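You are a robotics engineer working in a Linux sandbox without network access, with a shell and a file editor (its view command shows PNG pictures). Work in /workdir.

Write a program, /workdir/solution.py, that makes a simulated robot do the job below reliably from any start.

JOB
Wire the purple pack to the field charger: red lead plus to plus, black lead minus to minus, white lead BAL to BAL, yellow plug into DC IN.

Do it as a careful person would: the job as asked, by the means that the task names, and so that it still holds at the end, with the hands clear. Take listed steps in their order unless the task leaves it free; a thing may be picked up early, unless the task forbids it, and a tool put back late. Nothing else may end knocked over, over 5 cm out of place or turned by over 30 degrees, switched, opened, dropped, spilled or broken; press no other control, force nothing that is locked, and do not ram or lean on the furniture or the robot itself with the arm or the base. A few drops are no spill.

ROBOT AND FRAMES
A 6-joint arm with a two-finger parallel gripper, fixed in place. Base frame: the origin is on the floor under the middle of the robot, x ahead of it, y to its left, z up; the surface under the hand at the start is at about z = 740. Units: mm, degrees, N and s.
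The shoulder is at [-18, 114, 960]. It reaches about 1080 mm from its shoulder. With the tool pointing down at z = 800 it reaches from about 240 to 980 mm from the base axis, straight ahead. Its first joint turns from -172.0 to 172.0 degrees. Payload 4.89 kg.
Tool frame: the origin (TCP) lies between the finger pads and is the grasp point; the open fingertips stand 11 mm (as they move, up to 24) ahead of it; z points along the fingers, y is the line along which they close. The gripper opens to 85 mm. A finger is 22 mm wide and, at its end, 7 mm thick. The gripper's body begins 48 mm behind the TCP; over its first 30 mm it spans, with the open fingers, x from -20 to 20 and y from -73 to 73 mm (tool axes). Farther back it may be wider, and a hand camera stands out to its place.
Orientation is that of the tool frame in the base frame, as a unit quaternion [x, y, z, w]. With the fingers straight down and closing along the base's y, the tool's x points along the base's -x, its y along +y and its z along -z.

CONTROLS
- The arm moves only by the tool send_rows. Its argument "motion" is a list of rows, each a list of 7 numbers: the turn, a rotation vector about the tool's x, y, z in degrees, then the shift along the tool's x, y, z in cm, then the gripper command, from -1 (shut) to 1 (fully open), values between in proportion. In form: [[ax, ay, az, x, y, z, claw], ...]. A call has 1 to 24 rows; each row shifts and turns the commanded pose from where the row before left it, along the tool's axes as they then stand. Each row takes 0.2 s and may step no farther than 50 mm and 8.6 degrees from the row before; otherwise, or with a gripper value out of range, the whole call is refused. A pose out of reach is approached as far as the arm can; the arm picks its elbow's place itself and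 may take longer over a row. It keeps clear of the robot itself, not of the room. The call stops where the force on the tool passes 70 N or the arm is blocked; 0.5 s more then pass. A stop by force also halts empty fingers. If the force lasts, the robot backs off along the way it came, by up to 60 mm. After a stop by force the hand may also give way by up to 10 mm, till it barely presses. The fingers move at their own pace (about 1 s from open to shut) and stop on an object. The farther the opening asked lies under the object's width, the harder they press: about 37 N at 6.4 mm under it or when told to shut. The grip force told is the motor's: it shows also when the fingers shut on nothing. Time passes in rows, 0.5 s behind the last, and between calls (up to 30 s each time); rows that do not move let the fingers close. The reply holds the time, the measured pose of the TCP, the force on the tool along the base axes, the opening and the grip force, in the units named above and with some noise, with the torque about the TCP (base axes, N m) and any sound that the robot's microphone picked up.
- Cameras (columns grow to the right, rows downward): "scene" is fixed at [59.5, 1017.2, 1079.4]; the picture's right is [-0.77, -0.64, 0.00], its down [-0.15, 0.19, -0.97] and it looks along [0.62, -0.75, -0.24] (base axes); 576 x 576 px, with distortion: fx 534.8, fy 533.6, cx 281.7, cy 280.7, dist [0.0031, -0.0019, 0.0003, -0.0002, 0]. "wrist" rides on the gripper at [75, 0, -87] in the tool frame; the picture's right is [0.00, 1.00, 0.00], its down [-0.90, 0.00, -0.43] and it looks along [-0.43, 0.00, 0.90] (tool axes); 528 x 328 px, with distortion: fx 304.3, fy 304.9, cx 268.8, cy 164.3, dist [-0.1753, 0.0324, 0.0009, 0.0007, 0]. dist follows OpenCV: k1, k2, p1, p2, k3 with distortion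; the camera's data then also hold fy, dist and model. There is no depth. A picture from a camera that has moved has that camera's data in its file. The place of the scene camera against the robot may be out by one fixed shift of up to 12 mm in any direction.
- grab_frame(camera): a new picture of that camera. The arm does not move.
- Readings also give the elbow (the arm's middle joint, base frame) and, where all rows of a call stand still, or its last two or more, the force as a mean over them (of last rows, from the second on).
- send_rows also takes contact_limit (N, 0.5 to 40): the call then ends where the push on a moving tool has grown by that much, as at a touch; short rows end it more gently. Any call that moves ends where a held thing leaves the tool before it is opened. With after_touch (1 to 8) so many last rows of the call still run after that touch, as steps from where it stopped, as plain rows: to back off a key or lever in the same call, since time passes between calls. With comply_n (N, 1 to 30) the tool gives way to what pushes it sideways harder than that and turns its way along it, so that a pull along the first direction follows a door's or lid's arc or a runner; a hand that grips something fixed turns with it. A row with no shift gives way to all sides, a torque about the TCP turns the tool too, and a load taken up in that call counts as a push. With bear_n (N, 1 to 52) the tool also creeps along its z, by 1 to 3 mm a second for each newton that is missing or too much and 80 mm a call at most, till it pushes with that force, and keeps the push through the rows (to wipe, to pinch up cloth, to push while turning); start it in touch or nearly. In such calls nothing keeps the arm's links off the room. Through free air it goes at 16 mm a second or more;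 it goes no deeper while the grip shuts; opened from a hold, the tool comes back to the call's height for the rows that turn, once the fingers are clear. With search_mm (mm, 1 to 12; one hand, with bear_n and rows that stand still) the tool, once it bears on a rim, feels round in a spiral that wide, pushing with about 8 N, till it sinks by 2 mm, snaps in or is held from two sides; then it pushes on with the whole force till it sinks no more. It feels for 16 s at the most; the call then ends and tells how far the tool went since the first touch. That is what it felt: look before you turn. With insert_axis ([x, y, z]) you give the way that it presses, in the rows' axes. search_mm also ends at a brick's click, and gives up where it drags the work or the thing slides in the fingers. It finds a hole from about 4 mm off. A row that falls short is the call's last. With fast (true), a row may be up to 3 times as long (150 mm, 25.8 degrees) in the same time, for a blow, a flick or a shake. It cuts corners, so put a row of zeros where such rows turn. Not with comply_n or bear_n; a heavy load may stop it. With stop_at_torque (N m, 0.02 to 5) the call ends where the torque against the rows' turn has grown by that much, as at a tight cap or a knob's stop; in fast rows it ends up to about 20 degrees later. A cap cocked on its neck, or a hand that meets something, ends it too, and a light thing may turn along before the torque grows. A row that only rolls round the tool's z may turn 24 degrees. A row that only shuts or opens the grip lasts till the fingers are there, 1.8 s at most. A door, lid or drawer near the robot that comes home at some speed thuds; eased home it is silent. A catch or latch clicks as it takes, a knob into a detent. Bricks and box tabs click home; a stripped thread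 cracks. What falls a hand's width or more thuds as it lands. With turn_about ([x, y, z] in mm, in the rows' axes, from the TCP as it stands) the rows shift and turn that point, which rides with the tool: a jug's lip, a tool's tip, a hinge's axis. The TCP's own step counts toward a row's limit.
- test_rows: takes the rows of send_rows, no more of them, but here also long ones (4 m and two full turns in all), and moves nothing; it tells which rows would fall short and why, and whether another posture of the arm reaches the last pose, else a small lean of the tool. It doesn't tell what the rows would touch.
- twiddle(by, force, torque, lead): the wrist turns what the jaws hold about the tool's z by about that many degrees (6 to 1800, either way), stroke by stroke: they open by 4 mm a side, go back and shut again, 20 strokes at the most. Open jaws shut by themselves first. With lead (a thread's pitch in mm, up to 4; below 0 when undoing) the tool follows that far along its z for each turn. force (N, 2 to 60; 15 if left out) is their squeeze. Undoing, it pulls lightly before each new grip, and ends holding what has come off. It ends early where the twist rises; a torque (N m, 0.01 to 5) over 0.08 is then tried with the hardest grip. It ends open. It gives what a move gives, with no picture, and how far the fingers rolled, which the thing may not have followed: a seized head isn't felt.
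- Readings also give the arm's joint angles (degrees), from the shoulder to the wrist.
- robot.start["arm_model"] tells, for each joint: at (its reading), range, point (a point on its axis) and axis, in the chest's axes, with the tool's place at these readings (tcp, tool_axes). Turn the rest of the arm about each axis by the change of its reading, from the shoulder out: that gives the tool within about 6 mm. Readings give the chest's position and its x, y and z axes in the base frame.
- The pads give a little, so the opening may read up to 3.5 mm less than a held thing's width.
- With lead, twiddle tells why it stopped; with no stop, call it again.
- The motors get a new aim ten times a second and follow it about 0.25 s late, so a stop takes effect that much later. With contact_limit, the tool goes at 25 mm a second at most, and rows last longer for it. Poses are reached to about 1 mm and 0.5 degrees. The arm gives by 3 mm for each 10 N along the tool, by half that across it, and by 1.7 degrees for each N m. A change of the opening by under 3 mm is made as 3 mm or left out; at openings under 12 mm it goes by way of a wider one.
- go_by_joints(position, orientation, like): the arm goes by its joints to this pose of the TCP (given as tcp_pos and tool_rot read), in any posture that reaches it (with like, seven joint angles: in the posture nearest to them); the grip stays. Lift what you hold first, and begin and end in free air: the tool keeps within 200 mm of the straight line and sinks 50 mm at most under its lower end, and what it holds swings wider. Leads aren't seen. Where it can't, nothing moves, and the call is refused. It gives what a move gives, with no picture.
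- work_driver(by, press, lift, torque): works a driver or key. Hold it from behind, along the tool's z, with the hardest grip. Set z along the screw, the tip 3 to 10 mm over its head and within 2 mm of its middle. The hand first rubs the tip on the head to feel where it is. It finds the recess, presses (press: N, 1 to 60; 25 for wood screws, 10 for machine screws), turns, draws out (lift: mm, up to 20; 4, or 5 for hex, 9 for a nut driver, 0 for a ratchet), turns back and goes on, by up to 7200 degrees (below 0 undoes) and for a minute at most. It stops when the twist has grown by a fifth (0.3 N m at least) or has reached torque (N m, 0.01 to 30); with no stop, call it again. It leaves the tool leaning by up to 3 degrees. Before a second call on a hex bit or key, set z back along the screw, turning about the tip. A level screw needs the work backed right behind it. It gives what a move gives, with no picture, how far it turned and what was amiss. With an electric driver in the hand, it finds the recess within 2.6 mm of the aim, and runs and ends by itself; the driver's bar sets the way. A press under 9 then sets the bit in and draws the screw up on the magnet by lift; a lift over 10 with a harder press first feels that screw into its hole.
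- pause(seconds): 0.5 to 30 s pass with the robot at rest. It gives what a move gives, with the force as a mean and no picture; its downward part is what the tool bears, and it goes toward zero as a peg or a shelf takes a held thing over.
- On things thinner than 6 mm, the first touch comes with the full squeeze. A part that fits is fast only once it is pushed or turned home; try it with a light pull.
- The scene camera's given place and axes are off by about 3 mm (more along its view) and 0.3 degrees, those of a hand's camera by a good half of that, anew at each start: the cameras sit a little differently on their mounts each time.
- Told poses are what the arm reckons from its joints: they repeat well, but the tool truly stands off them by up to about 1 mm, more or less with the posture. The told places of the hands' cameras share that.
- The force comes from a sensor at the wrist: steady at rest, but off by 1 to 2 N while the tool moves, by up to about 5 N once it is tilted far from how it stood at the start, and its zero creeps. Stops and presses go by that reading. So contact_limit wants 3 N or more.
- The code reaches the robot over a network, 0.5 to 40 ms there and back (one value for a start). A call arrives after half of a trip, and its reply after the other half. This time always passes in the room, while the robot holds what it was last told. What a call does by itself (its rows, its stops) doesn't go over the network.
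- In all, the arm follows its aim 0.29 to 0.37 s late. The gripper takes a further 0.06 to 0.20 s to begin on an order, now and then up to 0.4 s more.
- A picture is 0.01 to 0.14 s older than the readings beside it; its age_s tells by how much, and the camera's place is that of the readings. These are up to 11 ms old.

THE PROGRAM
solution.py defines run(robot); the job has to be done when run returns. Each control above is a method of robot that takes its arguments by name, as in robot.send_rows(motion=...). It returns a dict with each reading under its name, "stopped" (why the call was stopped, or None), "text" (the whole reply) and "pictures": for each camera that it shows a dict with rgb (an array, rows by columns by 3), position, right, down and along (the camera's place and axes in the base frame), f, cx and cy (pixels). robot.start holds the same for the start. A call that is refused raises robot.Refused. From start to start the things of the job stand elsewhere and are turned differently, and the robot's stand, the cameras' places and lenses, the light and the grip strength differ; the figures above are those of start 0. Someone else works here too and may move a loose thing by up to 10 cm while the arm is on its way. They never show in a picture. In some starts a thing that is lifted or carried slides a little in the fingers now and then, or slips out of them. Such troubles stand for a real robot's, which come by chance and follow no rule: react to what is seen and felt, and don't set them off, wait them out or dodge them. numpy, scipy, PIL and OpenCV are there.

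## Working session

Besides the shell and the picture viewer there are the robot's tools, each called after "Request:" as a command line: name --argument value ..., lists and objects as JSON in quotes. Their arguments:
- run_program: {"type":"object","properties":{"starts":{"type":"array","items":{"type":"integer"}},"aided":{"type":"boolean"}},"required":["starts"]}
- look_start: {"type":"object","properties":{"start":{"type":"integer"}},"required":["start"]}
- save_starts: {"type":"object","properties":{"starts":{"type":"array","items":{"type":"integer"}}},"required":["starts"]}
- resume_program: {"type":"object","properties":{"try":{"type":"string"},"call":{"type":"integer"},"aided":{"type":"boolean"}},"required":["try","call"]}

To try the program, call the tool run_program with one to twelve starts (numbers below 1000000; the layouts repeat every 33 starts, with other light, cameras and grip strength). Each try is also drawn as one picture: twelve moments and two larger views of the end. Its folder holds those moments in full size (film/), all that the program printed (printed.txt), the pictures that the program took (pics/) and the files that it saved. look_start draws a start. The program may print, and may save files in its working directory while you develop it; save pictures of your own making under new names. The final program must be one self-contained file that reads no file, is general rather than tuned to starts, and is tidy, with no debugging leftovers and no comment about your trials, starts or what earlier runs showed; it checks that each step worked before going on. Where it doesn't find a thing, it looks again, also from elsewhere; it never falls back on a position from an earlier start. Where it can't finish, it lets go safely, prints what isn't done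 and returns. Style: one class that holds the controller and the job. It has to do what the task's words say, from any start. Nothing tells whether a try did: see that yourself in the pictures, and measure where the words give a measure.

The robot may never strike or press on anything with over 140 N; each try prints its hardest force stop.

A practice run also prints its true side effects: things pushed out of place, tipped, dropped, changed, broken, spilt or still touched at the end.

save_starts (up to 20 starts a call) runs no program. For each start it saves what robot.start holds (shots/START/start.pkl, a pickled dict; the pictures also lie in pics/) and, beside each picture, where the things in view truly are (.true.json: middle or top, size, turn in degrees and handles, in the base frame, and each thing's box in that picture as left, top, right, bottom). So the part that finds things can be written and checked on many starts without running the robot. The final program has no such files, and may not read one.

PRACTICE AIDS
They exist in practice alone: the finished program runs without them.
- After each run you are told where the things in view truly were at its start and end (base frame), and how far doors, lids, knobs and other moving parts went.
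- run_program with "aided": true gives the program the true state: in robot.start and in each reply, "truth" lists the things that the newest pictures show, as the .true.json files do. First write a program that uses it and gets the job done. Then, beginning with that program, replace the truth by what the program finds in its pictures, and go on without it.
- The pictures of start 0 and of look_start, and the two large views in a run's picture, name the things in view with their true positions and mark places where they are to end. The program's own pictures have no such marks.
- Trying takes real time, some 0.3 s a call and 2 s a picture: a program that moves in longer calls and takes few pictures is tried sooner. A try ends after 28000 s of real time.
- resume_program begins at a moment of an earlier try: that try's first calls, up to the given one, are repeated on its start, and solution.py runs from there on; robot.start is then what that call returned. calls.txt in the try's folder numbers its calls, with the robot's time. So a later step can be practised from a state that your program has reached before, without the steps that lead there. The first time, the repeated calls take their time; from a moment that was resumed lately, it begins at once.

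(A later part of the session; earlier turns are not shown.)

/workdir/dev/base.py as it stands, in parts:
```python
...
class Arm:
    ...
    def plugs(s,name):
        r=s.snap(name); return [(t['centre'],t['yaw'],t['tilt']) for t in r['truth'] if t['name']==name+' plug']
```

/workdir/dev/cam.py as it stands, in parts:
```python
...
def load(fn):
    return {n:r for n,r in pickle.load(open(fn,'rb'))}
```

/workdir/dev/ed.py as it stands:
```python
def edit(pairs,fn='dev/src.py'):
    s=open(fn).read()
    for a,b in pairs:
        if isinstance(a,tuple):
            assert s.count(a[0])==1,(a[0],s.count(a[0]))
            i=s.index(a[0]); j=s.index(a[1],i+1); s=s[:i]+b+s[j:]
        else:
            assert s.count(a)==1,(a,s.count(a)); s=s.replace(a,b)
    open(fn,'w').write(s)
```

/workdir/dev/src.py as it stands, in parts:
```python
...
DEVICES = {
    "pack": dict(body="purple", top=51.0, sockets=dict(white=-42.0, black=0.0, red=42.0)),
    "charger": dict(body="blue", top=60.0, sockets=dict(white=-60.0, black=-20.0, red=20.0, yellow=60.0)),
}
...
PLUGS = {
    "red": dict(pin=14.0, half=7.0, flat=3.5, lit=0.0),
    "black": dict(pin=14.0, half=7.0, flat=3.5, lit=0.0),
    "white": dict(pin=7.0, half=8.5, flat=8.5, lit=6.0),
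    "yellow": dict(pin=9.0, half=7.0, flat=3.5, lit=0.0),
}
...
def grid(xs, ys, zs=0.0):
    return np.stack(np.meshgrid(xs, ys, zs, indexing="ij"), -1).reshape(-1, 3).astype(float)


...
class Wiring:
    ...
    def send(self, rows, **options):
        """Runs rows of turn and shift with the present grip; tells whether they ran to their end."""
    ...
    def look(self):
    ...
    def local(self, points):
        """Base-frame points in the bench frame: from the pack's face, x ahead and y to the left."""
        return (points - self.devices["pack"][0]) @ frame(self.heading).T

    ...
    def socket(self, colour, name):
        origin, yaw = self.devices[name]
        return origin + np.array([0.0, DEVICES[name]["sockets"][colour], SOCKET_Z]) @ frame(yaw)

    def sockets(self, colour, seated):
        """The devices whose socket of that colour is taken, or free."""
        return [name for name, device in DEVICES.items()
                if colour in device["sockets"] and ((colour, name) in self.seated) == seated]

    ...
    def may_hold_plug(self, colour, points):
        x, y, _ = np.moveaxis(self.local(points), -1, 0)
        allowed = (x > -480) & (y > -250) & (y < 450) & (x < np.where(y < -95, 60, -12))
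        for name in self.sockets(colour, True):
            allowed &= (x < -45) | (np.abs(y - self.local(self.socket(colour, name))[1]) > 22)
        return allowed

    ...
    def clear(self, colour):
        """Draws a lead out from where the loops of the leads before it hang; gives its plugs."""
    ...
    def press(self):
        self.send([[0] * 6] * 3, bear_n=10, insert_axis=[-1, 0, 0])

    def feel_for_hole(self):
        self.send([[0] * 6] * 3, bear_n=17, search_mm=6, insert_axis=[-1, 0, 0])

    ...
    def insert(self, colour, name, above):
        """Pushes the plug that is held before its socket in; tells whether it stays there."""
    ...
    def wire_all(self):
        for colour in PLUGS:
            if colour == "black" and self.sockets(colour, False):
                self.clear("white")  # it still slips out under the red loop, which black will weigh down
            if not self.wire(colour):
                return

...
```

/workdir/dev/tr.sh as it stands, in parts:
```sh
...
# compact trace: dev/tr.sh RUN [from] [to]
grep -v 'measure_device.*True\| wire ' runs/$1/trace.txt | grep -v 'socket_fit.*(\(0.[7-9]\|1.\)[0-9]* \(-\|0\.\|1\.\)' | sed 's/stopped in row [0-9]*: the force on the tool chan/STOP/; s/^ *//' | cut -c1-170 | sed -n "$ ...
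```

View /workdir/runs/020_start79/film.png

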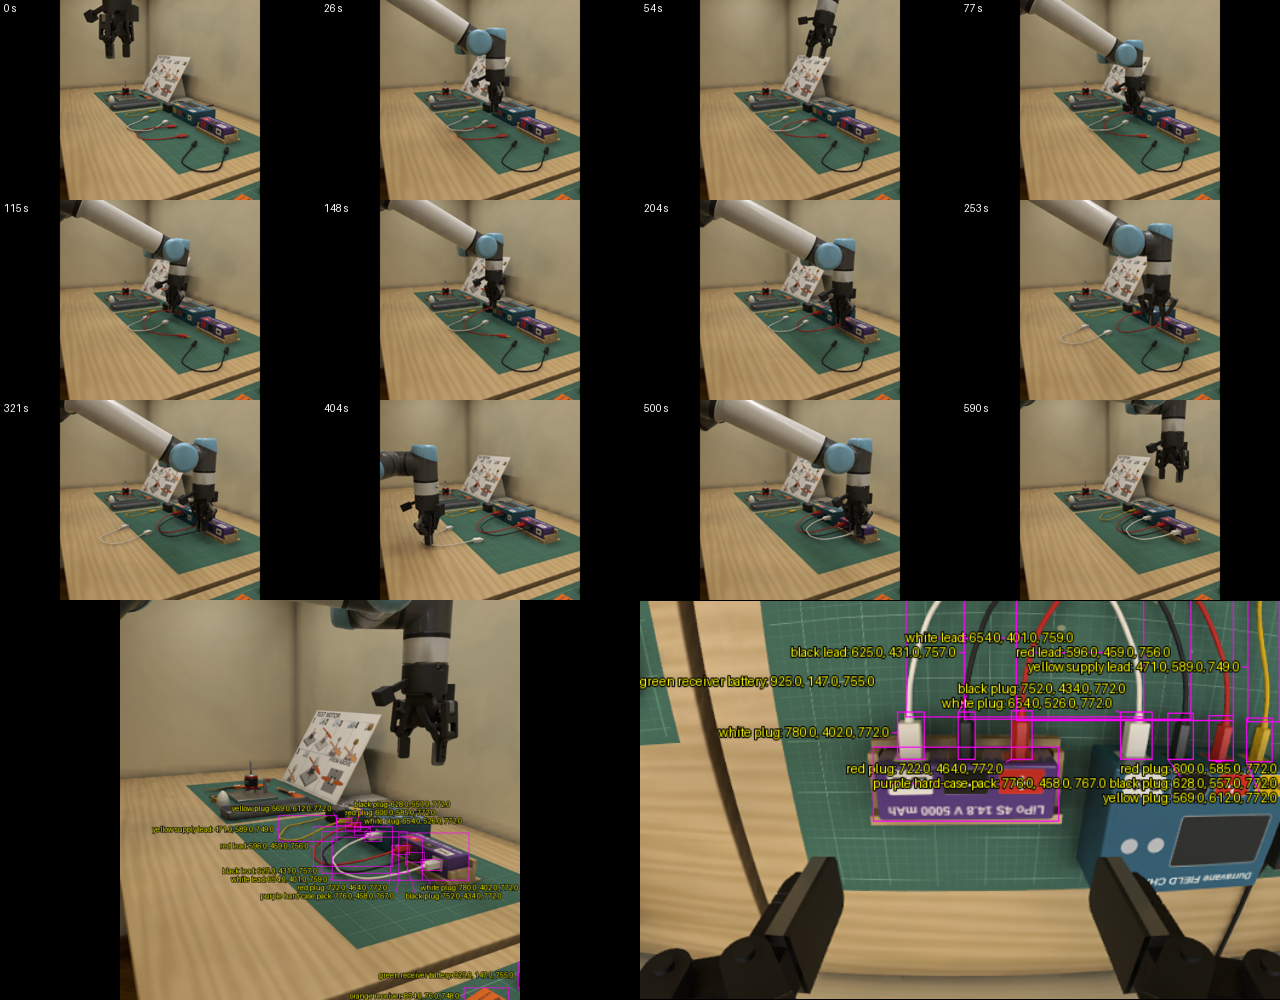

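```bash
cd /workdir && grep -E "measure_device|INHAND|snap|approach" runs/020_start68/trace.txt | sed 's/stopped in row [0-9]*: the force on the tool chan/STOP/; s/^ *//' | cut -c1-120 | head -40; cat > dev/t24.py <<'E'
import glob,pickle,numpy as np,sys,re
for f in sorted(glob.glob('runs/01[679]*/')+glob.glob('runs/020*/')):
    L=pickle.load(open(f+'log.pkl','rb'))
    P=[t for n,r in L for t in (r.get('truth') or []) if 'pack' in t['name'] and 'purple' in t['name']]
    tr=open(f+'trace.txt').read()
    M=np.array([[float(x) for x in m] for m in re.findall(r'measure_device pack -> True \[([-\d.]+), ([-\d.]+)\] ([-\d.]+)',tr)])
    yaw=np.radians(P[-1]['yaw']+90); a=np.array([np.cos(yaw),np.sin(yaw)])
    e=(M[:,:2]-P[-1]['centre'][:2])@a+26
    ea=[float(x) for x in re.findall(r'approach.*err ([-\d.]+)',tr)]
    print(f[9:-1],f'{e.mean():.1f}/{np.median(ea):.1f}',end='; ')
E
python3 dev/t24.py
```

```text
#3-6 p1 t11 measure_device pack -> True [701.4, 325.3] -0.43 side 1.30
#6-9 p2 t15 measure_device charger -> True [701.6, 520.8] 0.19 side 1.30
#12-15 p4 t24 approach red -> (1.23 <-103,130,6> -8.5) err 1.8 -0.1 0 z746 tilt90 clutter 0.00
INHAND True red [-2.4 -0.6  0.1] 90 w 13.6
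#27 push [-17.3, 215.0, 51.5] F [-4, -2, 2] w 13.6 STOP heard: snap
#32-36 p6 t61 measure_device charger -> True [701.9, 520.7] -0.23 side 1.30
#39-42 p8 t70 approach red -> (1.24 <-124,10,6> -41.9) err 1.6 0.1 1 z746 tilt90 clutter 0.00
#52 push [-17.5, 42.2, 51.2] F [-18, -1, 3] w 13.6  heard: snap
#57-61 p10 t104 measure_device pack -> True [702.6, 324.9] -0.05 side 1.30
#83-86 p15 t146 approach black -> (1.05 <-92,-26,6> 9.2) err 2.4 0.6 -1 z746 tilt90 clutter 0.00
INHAND False black [  6.7  -3.3 -50.9] 90 w 0.0
#98-102 p17 t176 measure_device charger -> True [701.7, 520.7] 0.05 side 1.30
#121-124 p21 t219 approach black -> (1.04 <-224,21,6> -16.2) err 1.4 0.5 1 z746 tilt90 clutter 0.00
#135 push [-18.3, 0.1, 51.1] F [-21, -3, 5] w 13.6  heard: snap
#139-143 p23 t257 measure_device pack -> True [702.1, 325.1] -0.35 side 1.40
#146-149 p25 t266 approach black -> (0.98 <-216,185,6> 78.5) err 1.7 -0.2 0 z747 tilt84 clutter 0.00
INHAND True black [-1.2  0.3  1.4] 85 w 13.6
#168-172 p27 t309 measure_device charger -> True [702.2, 521.0] -0.57 side 1.40
#178 push [-17.9, 175.3, 50.0] F [-15, -4, 5] w 13.6  heard: snap
#182-186 p29 t331 measure_device charger -> True [701.6, 520.8] 0.02 side 1.40
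#189-195 p32 t342 approach white -> (1.07 <-201,120,6> -11.9) err 1.7 0.9 0 z746 tilt90 clutter 0.20
#209-212 p35 t368 approach white -> (1.09 <-206,98,6> 13.0) err 2.4 0.3 0 z746 tilt90 clutter 0.02
#225 push [-18.1, -42.0, 51.3] F [-20, -2, 5] w 16.7  heard: snap
#229-233 p37 t407 measure_device pack -> True [702.3, 325.2] -0.41 side 1.40
#236-239 p39 t417 approach white -> (1.10 <-195,142,6> 84.5) err 1.4 -0.5 -0 z746 tilt90 clutter 0.00
#252 push [-19.6, 135.0, 51.2] F [-5, -1, 3] w 16.7 STOP heard: snap
#257-261 p41 t454 measure_device charger -> True [701.4, 520.8] -0.03 side 1.40
#264-267 p43 t464 approach yellow -> (0.96 <-133,362,6> 2.62) err 2.1 0.3 -0 z746 tilt90 clutter 0.00
INHAND False yellow [-17.   15.4 -53. ] 90 w 0.0
#278-282 p45 t489 measure_device charger -> True [701.9, 520.7] -0.44 side 1.40
#285-288 p47 t498 approach yellow -> (0.99 <-86,305,6> 33.8) err 1.8 0.0 1 z746 tilt90 clutter 0.00
#300 push [-20.7, 255.0, 51.2] F [-4, -1, 1] w 13.6 STOP heard: snap
#305-309 p49 t532 measure_device charger -> True [701.9, 520.5] -0.62 side 1.40
#309-312 p50 t535 measure_device charger -> True [701.6, 520.5] -0.34 side 1.40
#312-315 p51 t540 measure_device pack -> True [702.5, 324.8] -0.28 side 1.40
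start36 0.7/-2.5; start38 3.7/-0.6; start39 3.6/-0.2; start40 0.4/-3.0; start42 3.6/-0.1; start44 1.0/-3.0; start45 4.1/0.2; start49 5.9/1.6; start50 2.7/-0.8; start51 2.1/-1.0; start41 7.1/1.9; start52 3.7/0.2; start54 2.8/-0.7; start55 3.7/0.0; start56 3.0/-1.5; start57 0.9/-2.4; start59 2.3/-1.6; start60 3.4/-0.9; start61 4.2/-0.1; start62 4.0/-0.1; start63 4.7/0.5; start64 0.8/-2.5; start65 4.0/-0.5; start67 4.6/0.5; start69 2.6/-1.4; start71 0.7/-2.2; start73 0.2/-2.3; start75 2.3/-1.5; start65 4.4/-0.3; start66 0.3/-2.8; start68 6.2/1.8; start70 4.4/0.1; start72 4.3/0.1; start74 7.2/2.8; start76 4.9/0.6; start77 4.8/0.9; start78 5.7/1.1; start79 2.9/-0.2; 
```

```bash
cd /workdir && awk 'length>120 {print FNR": "length": "$0}' dev/src.py; python3 -m pyflakes dev/src.py 2>&1 | head; python3 -m pycodestyle --max-line-length=120 dev/src.py 2>&1 | head; grep -n "#" dev/src.py | grep -v -- "-----" | cut -c1-150; grep -nE "def (push|rock|press|feel_for_hole|shift|grip|rise|look|wrap|bearing|at_height|grid|ramp|pixel_size|best_fit|refine_fit|place|socket|may_hold_plug|hemmed_in|wire_all|undone|heading)\(" -A1 dev/src.py | grep -v '^--' | paste - - | cut -c1-170
```

```text
255: 139:             parts += [(colour, grid([tip - margin], [-3, 0, 3], 2.0), 0.15), (colour, grid([tip + 3 * along + margin], [-3, 0, 3]), -0.15)]
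516: 121:         return sorted(self.local(self.socket(colour, name))[1] for name in DEVICES if colour in DEVICES[name]["sockets"])
python3.13: No module named pyflakes
python3.13: No module named pycodestyle
15:# A device's frame has its origin on the bench under the middle of the socket face, x into the
16:# device and y to the left. A coloured label lies on its top, straight above each socket.
23:# A plug's frame has its origin in the middle of the body and x towards the pin. The plugs are
24:# listed in the order of the job. half and flat are the half widths of the body and of its top,
25:# lit is the height at which its outline shows best.
33:LOOP_DEPTH = 165.0  # a lead plugged in at both ends hangs within this distance of the faces
35:# Heights of the TCP over the bench, and its place behind the middle of a held plug.
37:ATTEMPTS = 10  # rounds of looking and handling for one lead
38:CORD_GAP = 22.0  # the opening with which a cord is straddled
39:GIVE = 0.2  # mm by which hand and arm give for each newton across the tool
180:# A model maps a yaw to a list of (layer, points, weight). Its score at a pose sums each weight
181:# times the mean of that layer at the points. A fit is (score, centre, yaw).
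331:        self.devices = {}  # name: (origin, yaw)
332:        self.seated = set()  # (colour, device)
333:        self.ajar = {}  # (colour, device): how far a plug stands out of its socket
334:        self.latched = 0  # plugs heard to snap in, less those heard to pop out
335:        self.snags = dict.fromkeys(PLUGS, 0)  # how often a lead would not be drawn out
336:        self.doubted = []  # places where a close look showed no plug
603:                self.shift(20 * frame(yaw)[1], contact_limit=4)  # tips a flat plug back onto its face
849:                self.clear("white")  # it still slips out under the red loop, which black will weigh down
44:def wrap(angle):	45-    return (angle + 180.0) % 360.0 - 180.0
54:def bearing(vector):	55-    return float(np.degrees(np.arctan2(vector[1], vector[0])))
58:def at_height(point, height):	59-    return np.array([point[0], point[1], BENCH_Z + height])
67:def grid(xs, ys, zs=0.0):	68-    return np.stack(np.meshgrid(xs, ys, zs, indexing="ij"), -1).reshape(-1, 3).astype(float)
71:def ramp(value, low, high):	72-    return np.clip((value - low) / (high - low), 0.0, 1.0)
162:def pixel_size(pic, point):	163-    return np.linalg.norm(point - pic["position"]) / pic["f"]
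183:def best_fit(pic, model, centre, yaws, reach, step):	184-    steps = np.arange(-reach, reach + step / 2, step)
197:def refine_fit(pic, model, fit, step, turn):	198-    for scale in (1.0, 0.5, 0.25, 0.125):
386:    def shift(self, vector, step=2.0, **options):	387-        count = int(np.ceil(max(np.linalg.norm(vector) / step, 1)))
390:    def grip(self, opening):	391-        self.claw = float(np.clip(opening / 42.5 - 1, -1, 1))
394:    def rise(self, height=HOVER_Z):	395-        if self.position[2] < BENCH_Z + height - 3:
406:    def look(self):	407-        pic = dict(self.robot.grab_frame(camera="wrist")["pictures"]["wrist"])
495:    def heading(self):	496-        return self.devices["charger"][1]
502:    def place(self, x, y, height=0.0):	503-        return self.devices["pack"][0] + np.array([x, y, height]) @ frame(self.heading)
505:    def socket(self, colour, name):	506-        origin, yaw = self.devices[name]
518:    def may_hold_plug(self, colour, points):	519-        x, y, _ = np.moveaxis(self.local(points), -1, 0)
539:    def hemmed_in(self, colour, centre, yaw):	540-        return self.looped(colour, centre) or self.cramped(centre, yaw)
701:    def push(self, ahead, distance):	702-        self.shift(distance * ahead, step=1.0, contact_limit=22)
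704:    def rock(self):	705-        """Keeps pushing and pitches the plug up and down, which frees a cocked pin."""
710:    def press(self):	711-        self.send([[0] * 6] * 3, bear_n=10, insert_axis=[-1, 0, 0])
713:    def feel_for_hole(self):	714-        self.send([[0] * 6] * 3, bear_n=17, search_mm=6, insert_axis=[-1, 0, 0])
846:    def wire_all(self):	847-        for colour in PLUGS:
860:    def undone(self):	861-        return [f"the {colour} plug in the {name}" for colour in PLUGS for name in self.sockets(colour, False)]
```

```bash
cd /workdir && python3 - <<'E'
import sys; sys.path.insert(0,'dev')
from ed import edit
edit([
('''            parts += [(colour, grid([tip - margin], [-3, 0, 3], 2.0), 0.15), (colour, grid([tip + 3 * along + margin], [-3, 0, 3]), -0.15)]
''','''            parts += [(colour, grid([tip - margin], [-3, 0, 3], 2.0), 0.15),
                      (colour, grid([tip + 3 * along + margin], [-3, 0, 3]), -0.15)]
'''),
('''        return sorted(self.local(self.socket(colour, name))[1] for name in DEVICES if colour in DEVICES[name]["sockets"])
''','''        return sorted(self.local(self.socket(colour, name))[1]
                      for name, device in DEVICES.items() if colour in device["sockets"])
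'''),
('''Everything is found with the wrist camera. Each plug is gripped from above by its body, pushed
into its socket till it snaps, and then checked in a picture. A plug that lies under other cords
is first drawn into the open by its own cord.
''','''Everything is found with the wrist camera. Each plug is gripped from above by its body, pushed
into its socket till it is heard to snap, and then checked in a picture. A plug that lies under
other cords is first drawn into the open by its own cord.
'''),
('''ATTEMPTS = 10''','''PIN_AXIS = [-1, 0, 0]  # the way that a held plug points, in the tool's axes
ATTEMPTS = 10'''),
('''bear_n=20, insert_axis=[-1, 0, 0],
''','''bear_n=20, insert_axis=PIN_AXIS,
'''),
('''    def press(self):
        self.send([[0] * 6] * 3, bear_n=10, insert_axis=[-1, 0, 0])
''','''    def press(self):
        """Presses a plug that has snapped in against its stop."""
        self.send([[0] * 6] * 3, bear_n=10, insert_axis=PIN_AXIS)
'''),
('''    def feel_for_hole(self):
        self.send([[0] * 6] * 3, bear_n=17, search_mm=6, insert_axis=[-1, 0, 0])
''','''    def feel_for_hole(self):
        self.send([[0] * 6] * 3, bear_n=17, search_mm=6, insert_axis=PIN_AXIS)
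'''),
('''def best_fit(pic, model, centre, yaws, reach, step):
''','''def best_fit(pic, model, centre, yaws, reach, step):
    """The best fit among the yaws and the places within reach of a centre."""
'''),
('''    def look(self):
''','''    def look(self):
        """A wrist picture with its colour layers, the camera's place corrected by the fingers in it."""
'''),
('''    def may_hold_plug(self, colour, points):
''','''    def may_hold_plug(self, colour, points):
        """Which points lie on the working part of the bench, away from that colour's seated plugs."""
'''),
('''    def wire_all(self):
        for colour in PLUGS:
            if colour == "black" and self.sockets(colour, False):
                self.clear("white")  # it still slips out under the red loop, which black will weigh down
''','''    def wire_all(self):
        """Wires the leads in the order of the job, and stops at one that can't be finished."""
        for colour in PLUGS:
            if colour == "black" and self.sockets(colour, False):
                self.clear("white")  # easier to draw out from under one loop than from under two
'''),
('''    def choose(self, colour, fits):
''','''    # ------------------------------------------------------------ the job

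    def choose(self, colour, fits):
'''),
])
E
cp dev/src.py solution.py && python3 -c "
import ast;t=ast.parse(open('solution.py').read())
import re;s=open('solution.py').read()
names=[n.name for n in ast.walk(t) if isinstance(n,ast.FunctionDef)]+[x.id for n in t.body if isinstance(n,ast.Assign) for x in ast.walk(n.targets[0]) if isinstance(x,ast.Name)]
print([n for n in names if len(re.findall(r'\b'+n+r'\b',s))<2])"; grep -nE "open\(|truth|pickle|start [0-9]" solution.py; sed -n '/# ---.* plugging in/,$p' solution.py | sed -n 1,110p
```

```text
['__init__']
    # ------------------------------------------------------------ plugging in

    def push(self, ahead, distance):
        self.shift(distance * ahead, step=1.0, contact_limit=22)

    def rock(self):
        """Keeps pushing and pitches the plug up and down, which frees a cocked pin."""
        turns = [0, 0, 1, 1, 1, 0, -1, -1, -1, -1, -1, -1, 0, 1, 1, 1, 0]
        self.send([[0, turn, 0, 0, 0, 0] for turn in turns], bear_n=20, insert_axis=PIN_AXIS,
                  turn_about=[-30, 0, 18])

    def press(self):
        """Presses a plug that has snapped in against its stop."""
        self.send([[0] * 6] * 3, bear_n=10, insert_axis=PIN_AXIS)

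    def feel_for_hole(self):
        self.send([[0] * 6] * 3, bear_n=17, search_mm=6, insert_axis=PIN_AXIS)

    def relax(self, rest):
        """Moves with the load on the tool till it is gone."""
        for _ in range(3):
            load = self.force - rest
            if np.linalg.norm(load) < 3.0:
                break
            self.shift(0.8 * GIVE * load)

    def drive_home(self, home, ahead, rest, feel=False):
        """Pushes, and rocks if need be; tells whether the plug snapped in."""
        before = self.latched
        if feel:
            self.feel_for_hole()
        if self.latched <= before:
            self.push(ahead, (home - self.position) @ ahead + 6.0)
        if self.latched <= before and (home - self.position) @ ahead < 12.0:
            self.rock()
        if self.latched > before and (rest - self.force) @ ahead < 6.0:
            self.press()
        self.relax(rest)
        return self.latched > before

    def way_in(self, colour, name, above):
        """For a plug held that far under the TCP: the way in, and the TCP's place before and after."""
        ahead = frame(self.devices[name][1])[0]
        home = self.socket(colour, name) - (BODY_HALF + GRIP_BACK) * ahead + above * UP
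        return ahead, home - (PLUGS[colour]["pin"] + 4.0) * ahead, home

    def draw_out(self, ready, ahead, rest, limit):
        """Pulls the held plug straight out of its socket; tells whether it came."""
        came = self.shift(((ready - self.position) @ ahead - 4) * ahead, step=1.0, contact_limit=limit)
        if not came:
            self.relax(rest)
        return came

    def insert(self, colour, name, above):
        """Pushes the plug that is held before its socket in; tells whether it stays there."""
        yaw = self.devices[name][1]
        ahead, ready, home = self.way_in(colour, name, above)
        rest = self.force
        for feel in (False, True):
            self.move(ready, yaw, step=2.0, contact_limit=6)
            self.settle(ready, yaw)
            if self.drive_home(home, ahead, rest, feel):
                self.seated.add((colour, name))
                return True
            if not self.draw_out(ready, ahead, rest, 8):
                return True
            if not self.holds(colour):
                break
        return False

    def reseat(self, colour, name):
        """Takes a fresh grip on a plug that is ajar and pushes it home, or else puts it in anew."""
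        yaw, above = self.devices[name][1], GRIP_Z - PLUG_RADIUS
        ahead, ready, home = self.way_in(colour, name, above)
        spot = home - self.ajar[colour, name] * ahead
        self.rise()
        self.claw = jaw_gap(colour) / 42.5 - 1
        self.move(at_height(spot, HOVER_Z), yaw)
        self.send([[0] * 6] * 2)
        bench = (1.0, at_height(ready - 60 * ahead, PLUG_RADIUS), yaw, self.look())
        if self.move(spot, yaw, step=2.0, contact_limit=4):
            rest = self.force
            self.grip(0.0)
            if self.holds(colour):
                if self.drive_home(home, ahead, rest):
                    self.seated.add((colour, name))
                elif self.draw_out(ready, ahead, rest, 25) and not self.insert(colour, name, above):
                    self.lay_down(colour, bench)
            self.grip(jaw_gap(colour))
        self.inspect(name)

    # ------------------------------------------------------------ the job

    def choose(self, colour, fits):
        """Orders the (plug, device) pairs so that the lead's two legs need not cross."""
        free = self.sockets(colour, False)
        if len(free) == 1:
            return [(fits[0], free[0])]
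        inside = [(fit, "charger") for fit in fits if self.looped(colour, fit[1])]
        if len(inside) == 1:
            return inside
        free.sort(key=lambda name: self.local(self.socket(colour, name))[1])
        right_y, left_y = self.span(colour)
        if len(fits) == 1:
            return [(fits[0], free[int(self.local(fits[0][1])[1] > (right_y + left_y) / 2)])]
        left = frame(fits[0][2])[1] + frame(fits[1][2])[1] + 0.5 * frame(self.heading)[1]
        right_leg, left_leg = sorted(fits, key=lambda fit: fit[1] @ left)
        pairs = [(self.local(left_leg[1])[1] - right_y, right_leg, free[0]),
                 (left_y - self.local(right_leg[1])[1], left_leg, free[1])]
        pairs.sort(key=lambda pair: -pair[0])
```

Request:
run_program --starts '[1023,2049,3075,4101,5127,6153,7179,8205,9231,10257,11283,12310]'

```text
start 1023: the program ran to its end; ended at 404 s after 230 calls; force stops 0; side effects: none; picture: runs/021_start1023/film.png
truly, at the start (base frame, mm): white lead middle [553.0, 494.0, 742.0]; white plug middle [650.0, 544.0, 746.0], turned -91.0 degrees; white plug middle [648.0, 440.0, 746.0], turned -91.0 degrees; red lead middle [484.0, 382.0, 743.0]; red plug middle [565.0, 458.0, 747.0], turned -74.0 degrees; red plug middle [595.0, 359.0, 746.0], turned -74.0 degrees; black lead middle [522.0, 267.0, 742.0]; black plug middle [631.0, 290.0, 746.0], turned -106.0 degrees; black plug middle [603.0, 190.0, 746.0], turned -106.0 degrees; yellow supply lead middle [573.0, 690.0, 743.0]; yellow plug middle [625.0, 646.0, 746.0], turned -87.0 degrees; green receiver battery middle [608.0, 0.0, 755.0], turned -6.0 degrees; orange receiver middle [508.0, 0.0, 748.0], turned -170.0 degrees; black servo middle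 [558.0, -90.0, 762.0], turned 84.0 degrees; yellow battery keeper middle [403.0, -5.0, 744.0], turned -96.0 degrees; black servo middle [488.0, -90.0, 762.0], turned -82.0 degrees
truly, at the end (base frame, mm): white lead middle [596.0, 371.0, 759.0]; white plug middle [684.0, 460.0, 772.0], turned -90.0 degrees; white plug middle [685.0, 284.0, 772.0], turned -90.0 degrees; red lead middle [596.0, 452.0, 756.0]; red plug middle [688.0, 540.0, 772.0], turned -89.0 degrees; red plug middle [688.0, 368.0, 772.0], turned -90.0 degrees; black lead middle [596.0, 413.0, 758.0]; black plug middle [688.0, 500.0, 772.0], turned -90.0 degrees; black plug middle [689.0, 326.0, 772.0], turned -90.0 degrees; yellow supply lead middle [599.0, 642.0, 750.0]; yellow plug middle [685.0, 580.0, 772.0], turned -90.0 degrees; purple hard-case pack middle [722.0, 326.0, 767.0], turned -90.0 degrees; green receiver battery middle [608.0, 0.0, 755.0], turned -6.0 degrees; orange receiver middle [508.0, 0.0, 748.0], turned -170.0 degrees
All seven plugs are home.

start 2049: the program ran to its end; ended at 375 s after 220 calls; force stops 0; side effects: none; picture: runs/021_start2049/film.png
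truly, at the start (base frame, mm): white lead middle [510.0, 520.0, 743.0]; white plug middle [570.0, 611.0, 746.0], turned -62.0 degrees; white plug middle [617.0, 522.0, 747.0], turned -59.0 degrees; red lead middle [556.0, 459.0, 744.0]; red plug middle [667.0, 446.0, 746.0], turned -124.0 degrees; red plug middle [609.0, 360.0, 746.0], turned -124.0 degrees; black lead middle [609.0, 245.0, 742.0]; black plug middle [697.0, 314.0, 746.0], turned -80.0 degrees; black plug middle [715.0, 212.0, 746.0], turned -80.0 degrees; yellow supply lead middle [608.0, 704.0, 743.0]; yellow plug middle [633.0, 659.0, 746.0], turned -93.0 degrees; purple hard-case pack middle [772.0, 325.0, 767.0], turned -90.0 degrees
truly, at the end (base frame, mm): white lead middle [646.0, 372.0, 759.0]; white plug middle [735.0, 460.0, 772.0], turned -90.0 degrees; white plug middle [735.0, 284.0, 772.0], turned -90.0 degrees; red lead middle [646.0, 453.0, 756.0]; red plug middle [738.0, 540.0, 772.0], turned -90.0 degrees; red plug middle [739.0, 368.0, 772.0], turned -90.0 degrees; black lead middle [646.0, 413.0, 758.0]; black plug middle [738.0, 500.0, 772.0], turned -90.0 degrees; black plug middle [739.0, 326.0, 772.0], turned -90.0 degrees; yellow supply lead middle [650.0, 636.0, 750.0]; yellow plug middle [735.0, 580.0, 772.0], turned -90.0 degrees; purple hard-case pack middle [772.0, 326.0, 767.0], turned -90.0 degrees; green receiver battery middle [658.0, 0.0, 755.0], turned -6.0 degrees; orange receiver middle [558.0, 0.0, 748.0], turned -170.0 degrees
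All seven plugs are home.

start 3075: the program ran to its end; ended at 363 s after 213 calls; force stops 0; side effects: none; picture: runs/021_start3075/film.png
truly, at the start (base frame, mm): white lead middle [500.0, 460.0, 744.0]; white plug middle [600.0, 503.0, 746.0], turned -95.0 degrees; white plug middle [590.0, 399.0, 746.0], turned -95.0 degrees; red lead middle [557.0, 400.0, 742.0]; red plug middle [648.0, 466.0, 746.0], turned -82.0 degrees; red plug middle [663.0, 363.0, 746.0], turned -82.0 degrees; black lead middle [541.0, 251.0, 742.0]; black plug middle [643.0, 296.0, 746.0], turned -94.0 degrees; black plug middle [637.0, 192.0, 746.0], turned -94.0 degrees; yellow supply lead middle [630.0, 684.0, 743.0]; yellow plug middle [692.0, 644.0, 746.0], turned -84.0 degrees; purple hard-case pack middle [772.0, 325.0, 767.0], turned -90.0 degrees
truly, at the end (base frame, mm): white lead middle [646.0, 371.0, 759.0]; white plug middle [734.0, 460.0, 772.0], turned -90.0 degrees; white plug middle [735.0, 284.0, 772.0], turned -91.0 degrees; red lead middle [646.0, 453.0, 756.0]; red plug middle [738.0, 540.0, 772.0], turned -90.0 degrees; red plug middle [739.0, 367.0, 772.0], turned -90.0 degrees; black lead middle [646.0, 412.0, 758.0]; black plug middle [738.0, 500.0, 772.0], turned -90.0 degrees; black plug middle [739.0, 325.0, 772.0], turned -90.0 degrees; yellow supply lead middle [650.0, 644.0, 750.0]; yellow plug middle [735.0, 580.0, 772.0], turned -90.0 degrees; purple hard-case pack middle [772.0, 325.0, 767.0], turned -90.0 degrees; green receiver battery middle [658.0, 0.0, 755.0], turned -6.0 degrees; orange receiver middle [558.0, 0.0, 748.0], turned -170.0 degrees
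All seven plugs are home.

start 4101: the program ran to its end; ended at 385 s after 227 calls; force stops 0; side effects: none; picture: runs/021_start4101/film.png
truly, at the start (base frame, mm): white lead middle [505.0, 497.0, 742.0]; white plug middle [611.0, 523.0, 746.0], turned -105.0 degrees; white plug middle [584.0, 422.0, 746.0], turned -105.0 degrees; red lead middle [513.0, 288.0, 742.0]; red plug middle [596.0, 364.0, 746.0], turned -75.0 degrees; red plug middle [623.0, 263.0, 746.0], turned -75.0 degrees; black lead middle [630.0, 153.0, 742.0]; black plug middle [704.0, 236.0, 746.0], turned -69.0 degrees; black plug middle [741.0, 139.0, 746.0], turned -69.0 degrees; yellow supply lead middle [618.0, 717.0, 743.0]; yellow plug middle [658.0, 692.0, 746.0], turned -94.0 degrees; orange receiver middle [558.0, 0.0, 748.0], turned -170.0 degrees; yellow battery keeper middle [453.0, -5.0, 744.0], turned -96.0 degrees; green receiver battery middle [658.0, 0.0, 755.0], turned -6.0 degrees; black servo middle [538.0, -90.0, 762.0], turned -82.0 degrees; black servo middle [608.0, -90.0, 762.0], turned 84.0 degrees
truly, at the end (base frame, mm): white lead middle [646.0, 372.0, 759.0]; white plug middle [734.0, 460.0, 772.0], turned -90.0 degrees; white plug middle [735.0, 284.0, 772.0], turned -90.0 degrees; red lead middle [646.0, 454.0, 756.0]; red plug middle [738.0, 540.0, 772.0], turned -90.0 degrees; red plug middle [739.0, 368.0, 772.0], turned -90.0 degrees; black lead middle [646.0, 413.0, 757.0]; black plug middle [738.0, 500.0, 772.0], turned -90.0 degrees; black plug middle [739.0, 325.0, 772.0], turned -90.0 degrees; yellow supply lead middle [650.0, 631.0, 750.0]; yellow plug middle [735.0, 580.0, 772.0], turned -90.0 degrees;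 purple hard-case pack middle [772.0, 325.0, 767.0], turned -90.0 degrees; green receiver battery middle [658.0, 0.0, 755.0], turned -6.0 degrees; orange receiver middle [558.0, 0.0, 748.0], turned -170.0 degrees
All seven plugs are home.

start 5127: the program ran to its end; ended at 383 s after 215 calls; force stops 0; side effects: none; picture: runs/021_start5127/film.png
truly, at the start (base frame, mm): white lead middle [527.0, 471.0, 742.0]; white plug middle [622.0, 523.0, 746.0], turned -90.0 degrees; white plug middle [623.0, 419.0, 746.0], turned -90.0 degrees; red lead middle [498.0, 397.0, 744.0]; red plug middle [592.0, 458.0, 746.0], turned -84.0 degrees; red plug middle [601.0, 354.0, 746.0], turned -85.0 degrees; black lead middle [503.0, 252.0, 742.0]; black plug middle [603.0, 300.0, 746.0], turned -92.0 degrees; black plug middle [600.0, 196.0, 746.0], turned -92.0 degrees; yellow supply lead middle [559.0, 719.0, 743.0]; yellow plug middle [582.0, 698.0, 746.0], turned -86.0 degrees; orange receiver middle [508.0, 0.0, 748.0], turned -170.0 degrees; yellow battery keeper middle [403.0, -5.0, 744.0], turned -96.0 degrees; purple hard-case pack middle [722.0, 325.0, 767.0], turned -90.0 degrees; green receiver battery middle [608.0, 0.0, 755.0], turned -6.0 degrees; black servo middle [488.0, -90.0, 762.0], turned -82.0 degrees
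truly, at the end (base frame, mm): white lead middle [596.0, 371.0, 759.0]; white plug middle [685.0, 460.0, 772.0], turned -90.0 degrees; white plug middle [685.0, 283.0, 772.0], turned -90.0 degrees; red lead middle [596.0, 453.0, 756.0]; red plug middle [688.0, 540.0, 772.0], turned -90.0 degrees; red plug middle [689.0, 367.0, 772.0], turned -90.0 degrees; black lead middle [596.0, 412.0, 757.0]; black plug middle [688.0, 500.0, 772.0], turned -90.0 degrees; black plug middle [689.0, 325.0, 772.0], turned -90.0 degrees; yellow supply lead middle [601.0, 632.0, 750.0]; yellow plug middle [685.0, 580.0, 772.0], turned -90.0 degrees; purple hard-case pack middle [722.0, 325.0, 767.0], turned -90.0 degrees; green receiver battery middle [608.0, 0.0, 755.0], turned -6.0 degrees; orange receiver middle [508.0, 0.0, 748.0], turned -170.0 degrees
All seven plugs are home.

start 6153: the program ran to its end; ended at 566 s after 316 calls; force stops 0; side effects: none; picture: runs/021_start6153/film.png
truly, at the start (base frame, mm): white lead middle [461.0, 598.0, 742.0]; white plug middle [552.0, 657.0, 746.0], turned -86.0 degrees; white plug middle [560.0, 553.0, 746.0], turned -86.0 degrees; red lead middle [483.0, 467.0, 742.0]; red plug middle [592.0, 495.0, 746.0], turned -103.0 degrees; red plug middle [567.0, 394.0, 746.0], turned -103.0 degrees; black lead middle [547.0, 202.0, 742.0]; black plug middle [617.0, 289.0, 746.0], turned -67.0 degrees; black plug middle [659.0, 194.0, 746.0], turned -67.0 degrees; yellow supply lead middle [556.0, 770.0, 743.0]; yellow plug middle [570.0, 736.0, 746.0], turned -93.0 degrees; black servo middle [628.0, -40.0, 762.0], turned -95.0 degrees; black servo middle [558.0, -40.0, 762.0], turned 84.0 degrees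; green receiver battery middle [608.0, 50.0, 755.0], turned -6.0 degrees; black servo middle [488.0, -40.0, 762.0], turned -82.0 degrees; orange receiver middle [508.0, 50.0, 748.0], turned -170.0 degrees
truly, at the end (base frame, mm): white lead middle [596.0, 422.0, 762.0]; white plug middle [684.0, 510.0, 772.0], turned -90.0 degrees; white plug middle [685.0, 334.0, 772.0], turned -90.0 degrees; red lead middle [596.0, 504.0, 756.0]; red plug middle [688.0, 590.0, 772.0], turned -90.0 degrees; red plug middle [689.0, 418.0, 772.0], turned -90.0 degrees; black lead middle [611.0, 456.0, 767.0]; black plug middle [689.0, 376.0, 772.0], turned -90.0 degrees; black plug middle [688.0, 550.0, 772.0], turned -90.0 degrees; yellow supply lead middle [600.0, 684.0, 750.0]; yellow plug middle [685.0, 630.0, 772.0], turned -90.0 degrees; purple hard-case pack middle [722.0, 376.0, 767.0], turned -90.0 degrees; green receiver battery middle [608.0, 50.0, 755.0], turned -6.0 degrees; orange receiver middle [508.0, 50.0, 748.0], turned -170.0 degrees
All seven plugs are home.

start 7179: the program ran to its end; ended at 403 s after 233 calls; force stops 0; side effects: none; picture: runs/021_start7179/film.png
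truly, at the start (base frame, mm): white lead middle [586.0, 60.0, 742.0]; white plug middle [675.0, 122.0, 746.0], turned -83.0 degrees; white plug middle [687.0, 19.0, 746.0], turned -83.0 degrees; red lead middle [646.0, -112.0, 744.0]; red plug middle [741.0, -52.0, 746.0], turned -85.0 degrees; red plug middle [750.0, -156.0, 746.0], turned -85.0 degrees; black lead middle [617.0, -153.0, 742.0]; black plug middle [722.0, -108.0, 746.0], turned -91.0 degrees; black plug middle [711.0, -211.0, 746.0], turned -94.0 degrees; yellow supply lead middle [654.0, 304.0, 743.0]; yellow plug middle [669.0, 257.0, 746.0], turned -86.0 degrees; yellow battery keeper middle [503.0, -405.0, 744.0], turned -96.0 degrees; orange receiver middle [608.0, -400.0, 748.0], turned -170.0 degrees; purple hard-case pack middle [822.0, -75.0, 767.0], turned -90.0 degrees; green receiver battery middle [708.0, -400.0, 755.0], turned -6.0 degrees; red switch unit middle [498.0, -500.0, 752.0], turned -78.0 degrees
truly, at the end (base frame, mm): white lead middle [697.0, -29.0, 758.0]; white plug middle [784.0, 60.0, 772.0], turned -90.0 degrees; white plug middle [785.0, -117.0, 771.0], turned -90.0 degrees; red lead middle [696.0, 54.0, 756.0]; red plug middle [788.0, 140.0, 772.0], turned -90.0 degrees; red plug middle [789.0, -33.0, 772.0], turned -90.0 degrees; black lead middle [697.0, 13.0, 757.0]; black plug middle [788.0, 100.0, 772.0], turned -90.0 degrees; black plug middle [789.0, -75.0, 772.0], turned -90.0 degrees; yellow supply lead middle [700.0, 242.0, 750.0]; yellow plug middle [785.0, 180.0, 772.0], turned -91.0 degrees; purple hard-case pack middle [822.0, -75.0, 767.0], turned -90.0 degrees; green receiver battery middle [708.0, -400.0, 755.0], turned -6.0 degrees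; orange receiver middle [608.0, -400.0, 748.0], turned -170.0 degrees
All seven plugs are home.

start 8205: the program ran to its end; ended at 350 s after 213 calls; force stops 0; side effects: none; picture: runs/021_start8205/film.png
truly, at the start (base frame, mm): white lead middle [477.0, 393.0, 743.0]; white plug middle [544.0, 481.0, 746.0], turned -67.0 degrees; white plug middle [591.0, 361.0, 750.0], turned -80.0 degrees; red lead middle [573.0, 407.0, 742.0]; red plug middle [667.0, 466.0, 746.0], turned -85.0 degrees; red plug middle [676.0, 363.0, 746.0], turned -85.0 degrees; black lead middle [558.0, 191.0, 742.0]; black plug middle [622.0, 283.0, 746.0], turned -62.0 degrees; black plug middle [670.0, 191.0, 746.0], turned -62.0 degrees; yellow supply lead middle [607.0, 706.0, 743.0]; yellow plug middle [627.0, 660.0, 746.0], turned -96.0 degrees
truly, at the end (base frame, mm): white lead middle [646.0, 371.0, 759.0]; white plug middle [734.0, 460.0, 772.0], turned -90.0 degrees; white plug middle [735.0, 283.0, 772.0], turned -90.0 degrees; red lead middle [646.0, 453.0, 756.0]; red plug middle [738.0, 540.0, 772.0], turned -90.0 degrees; red plug middle [739.0, 367.0, 772.0], turned -90.0 degrees; black lead middle [646.0, 412.0, 758.0]; black plug middle [738.0, 500.0, 772.0], turned -90.0 degrees; black plug middle [739.0, 325.0, 772.0], turned -90.0 degrees; yellow supply lead middle [650.0, 634.0, 750.0]; yellow plug middle [735.0, 580.0, 772.0], turned -90.0 degrees; purple hard-case pack middle [772.0, 325.0, 767.0], turned -90.0 degrees; green receiver battery middle [658.0, 0.0, 755.0], turned -6.0 degrees; orange receiver middle [558.0, 0.0, 748.0], turned -170.0 degrees
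All seven plugs are home.

start 9231: the program ran to its end; ended at 419 s after 244 calls; force stops 0; side effects: none; picture: runs/021_start9231/film.png
truly, at the start (base frame, mm): white lead middle [619.0, 463.0, 742.0]; white plug middle [724.0, 490.0, 746.0], turned -104.0 degrees; white plug middle [699.0, 389.0, 746.0], turned -104.0 degrees; red lead middle [592.0, 277.0, 743.0]; red plug middle [703.0, 263.0, 746.0], turned -125.0 degrees; red plug middle [643.0, 176.0, 746.0], turned -125.0 degrees; black lead middle [646.0, 142.0, 742.0]; black plug middle [742.0, 198.0, 746.0], turned -87.0 degrees; black plug middle [747.0, 94.0, 746.0], turned -87.0 degrees; yellow supply lead middle [662.0, 601.0, 743.0]; yellow plug middle [693.0, 565.0, 746.0], turned -83.0 degrees
truly, at the end (base frame, mm): white lead middle [696.0, 271.0, 759.0]; white plug middle [784.0, 360.0, 772.0], turned -90.0 degrees; white plug middle [785.0, 183.0, 772.0], turned -90.0 degrees; red lead middle [696.0, 353.0, 756.0]; red plug middle [788.0, 440.0, 772.0], turned -90.0 degrees; red plug middle [789.0, 267.0, 772.0], turned -90.0 degrees; black lead middle [696.0, 311.0, 757.0]; black plug middle [788.0, 400.0, 772.0], turned -90.0 degrees; black plug middle [789.0, 225.0, 772.0], turned -90.0 degrees; yellow supply lead middle [700.0, 539.0, 750.0]; yellow plug middle [785.0, 480.0, 772.0], turned -90.0 degrees; purple hard-case pack middle [822.0, 225.0, 767.0], turned -90.0 degrees; green receiver battery middle [708.0, -100.0, 755.0], turned -6.0 degrees
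All seven plugs are home.

start 10257: the program ran to its end; ended at 441 s after 259 calls; force stops 0; side effects: none; picture: runs/021_start10257/film.png
truly, at the start (base frame, mm): white lead middle [537.0, 550.0, 742.0]; white plug middle [646.0, 555.0, 746.0], turned -116.0 degrees; white plug middle [601.0, 462.0, 746.0], turned -116.0 degrees; red lead middle [596.0, 357.0, 744.0]; red plug middle [701.0, 397.0, 746.0], turned -96.0 degrees; red plug middle [689.0, 295.0, 746.0], turned -96.0 degrees; black lead middle [514.0, 295.0, 742.0]; black plug middle [621.0, 342.0, 746.0], turned -94.0 degrees; black plug middle [602.0, 224.0, 746.0], turned -101.0 degrees; yellow supply lead middle [616.0, 657.0, 743.0]; yellow plug middle [656.0, 630.0, 746.0], turned -90.0 degrees; purple hard-case pack middle [772.0, 275.0, 767.0], turned -90.0 degrees
truly, at the end (base frame, mm): white lead middle [647.0, 321.0, 759.0]; white plug middle [735.0, 410.0, 772.0], turned -90.0 degrees; white plug middle [735.0, 233.0, 772.0], turned -90.0 degrees; red lead middle [646.0, 403.0, 756.0]; red plug middle [738.0, 490.0, 772.0], turned -90.0 degrees; red plug middle [739.0, 317.0, 772.0], turned -90.0 degrees; black lead middle [646.0, 363.0, 757.0]; black plug middle [738.0, 450.0, 772.0], turned -90.0 degrees; black plug middle [739.0, 275.0, 772.0], turned -90.0 degrees; yellow supply lead middle [650.0, 581.0, 750.0]; yellow plug middle [735.0, 530.0, 772.0], turned -90.0 degrees; purple hard-case pack middle [772.0, 275.0, 767.0], turned -90.0 degrees; green receiver battery middle [658.0, -50.0, 755.0], turned -6.0 degrees; orange receiver middle [558.0, -50.0, 748.0], turned -170.0 degrees
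All seven plugs are home.

start 11283: the program ran to its end; ended at 364 s after 216 calls; force stops 0; side effects: none; picture: runs/021_start11283/film.png
truly, at the start (base frame, mm): white lead middle [514.0, 415.0, 744.0]; white plug middle [587.0, 497.0, 746.0], turned -69.0 degrees; white plug middle [620.0, 399.0, 746.0], turned -71.0 degrees; red lead middle [529.0, 374.0, 742.0]; red plug middle [611.0, 451.0, 746.0], turned -73.0 degrees; red plug middle [638.0, 351.0, 746.0], turned -75.0 degrees; black lead middle [482.0, 260.0, 742.0]; black plug middle [581.0, 313.0, 746.0], turned -90.0 degrees; black plug middle [581.0, 209.0, 746.0], turned -90.0 degrees; yellow supply lead middle [557.0, 689.0, 743.0]; yellow plug middle [579.0, 633.0, 746.0], turned -87.0 degrees; green receiver battery middle [608.0, 0.0, 755.0], turned -6.0 degrees; orange receiver middle [508.0, 0.0, 748.0], turned -170.0 degrees; black servo middle [558.0, -90.0, 762.0], turned 84.0 degrees; black servo middle [488.0, -90.0, 762.0], turned -82.0 degrees; black servo middle [628.0, -90.0, 762.0], turned -95.0 degrees
truly, at the end (base frame, mm): white lead middle [596.0, 371.0, 759.0]; white plug middle [685.0, 460.0, 772.0], turned -90.0 degrees; white plug middle [685.0, 282.0, 772.0], turned -90.0 degrees; red lead middle [596.0, 453.0, 756.0]; red plug middle [688.0, 540.0, 772.0], turned -90.0 degrees; red plug middle [689.0, 366.0, 772.0], turned -90.0 degrees; black lead middle [597.0, 412.0, 758.0]; black plug middle [688.0, 500.0, 772.0], turned -90.0 degrees; black plug middle [689.0, 324.0, 772.0], turned -90.0 degrees; yellow supply lead middle [600.0, 642.0, 750.0]; yellow plug middle [685.0, 580.0, 772.0], turned -90.0 degrees; purple hard-case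 pack middle [722.0, 324.0, 767.0], turned -90.0 degrees; green receiver battery middle [608.0, 0.0, 755.0], turned -6.0 degrees; orange receiver middle [508.0, 0.0, 748.0], turned -170.0 degrees
All seven plugs are home.

start 12310: the program ran to its end; ended at 376 s after 217 calls; force stops 0; side effects: none; picture: runs/021_start12310/film.png
truly, at the start (base frame, mm): white lead middle [478.0, 560.0, 742.0]; white plug middle [582.0, 590.0, 746.0], turned -102.0 degrees; white plug middle [560.0, 488.0, 746.0], turned -102.0 degrees; red lead middle [487.0, 440.0, 742.0]; red plug middle [598.0, 423.0, 746.0], turned -127.0 degrees; red plug middle [536.0, 339.0, 746.0], turned -127.0 degrees; black lead middle [554.0, 197.0, 742.0]; black plug middle [622.0, 286.0, 746.0], turned -65.0 degrees; black plug middle [666.0, 192.0, 746.0], turned -65.0 degrees; yellow supply lead middle [560.0, 702.0, 743.0]; yellow plug middle [589.0, 665.0, 746.0], turned -84.0 degrees; orange receiver middle [508.0, 0.0, 748.0], turned -170.0 degrees; green receiver battery middle [608.0, 0.0, 755.0], turned -6.0 degrees; yellow battery keeper middle [403.0, -5.0, 744.0], turned -96.0 degrees; purple hard-case pack middle [722.0, 325.0, 767.0], turned -90.0 degrees; black servo middle [558.0, -90.0, 762.0], turned 84.0 degrees
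truly, at the end (base frame, mm): white lead middle [597.0, 370.0, 759.0]; white plug middle [685.0, 460.0, 772.0], turned -90.0 degrees; white plug middle [685.0, 282.0, 772.0], turned -90.0 degrees; red lead middle [596.0, 453.0, 756.0]; red plug middle [688.0, 540.0, 772.0], turned -90.0 degrees; red plug middle [689.0, 366.0, 772.0], turned -90.0 degrees; black lead middle [597.0, 412.0, 757.0]; black plug middle [688.0, 500.0, 772.0], turned -90.0 degrees; black plug middle [689.0, 324.0, 772.0], turned -90.0 degrees; yellow supply lead middle [600.0, 639.0, 750.0]; yellow plug middle [685.0, 580.0, 772.0], turned -90.0 degrees; purple hard-case pack middle [722.0, 324.0, 767.0], turned -90.0 degrees; green receiver battery middle [608.0, 0.0, 755.0], turned -6.0 degrees; orange receiver middle [508.0, 0.0, 748.0], turned -170.0 degrees
All seven plugs are home.
```

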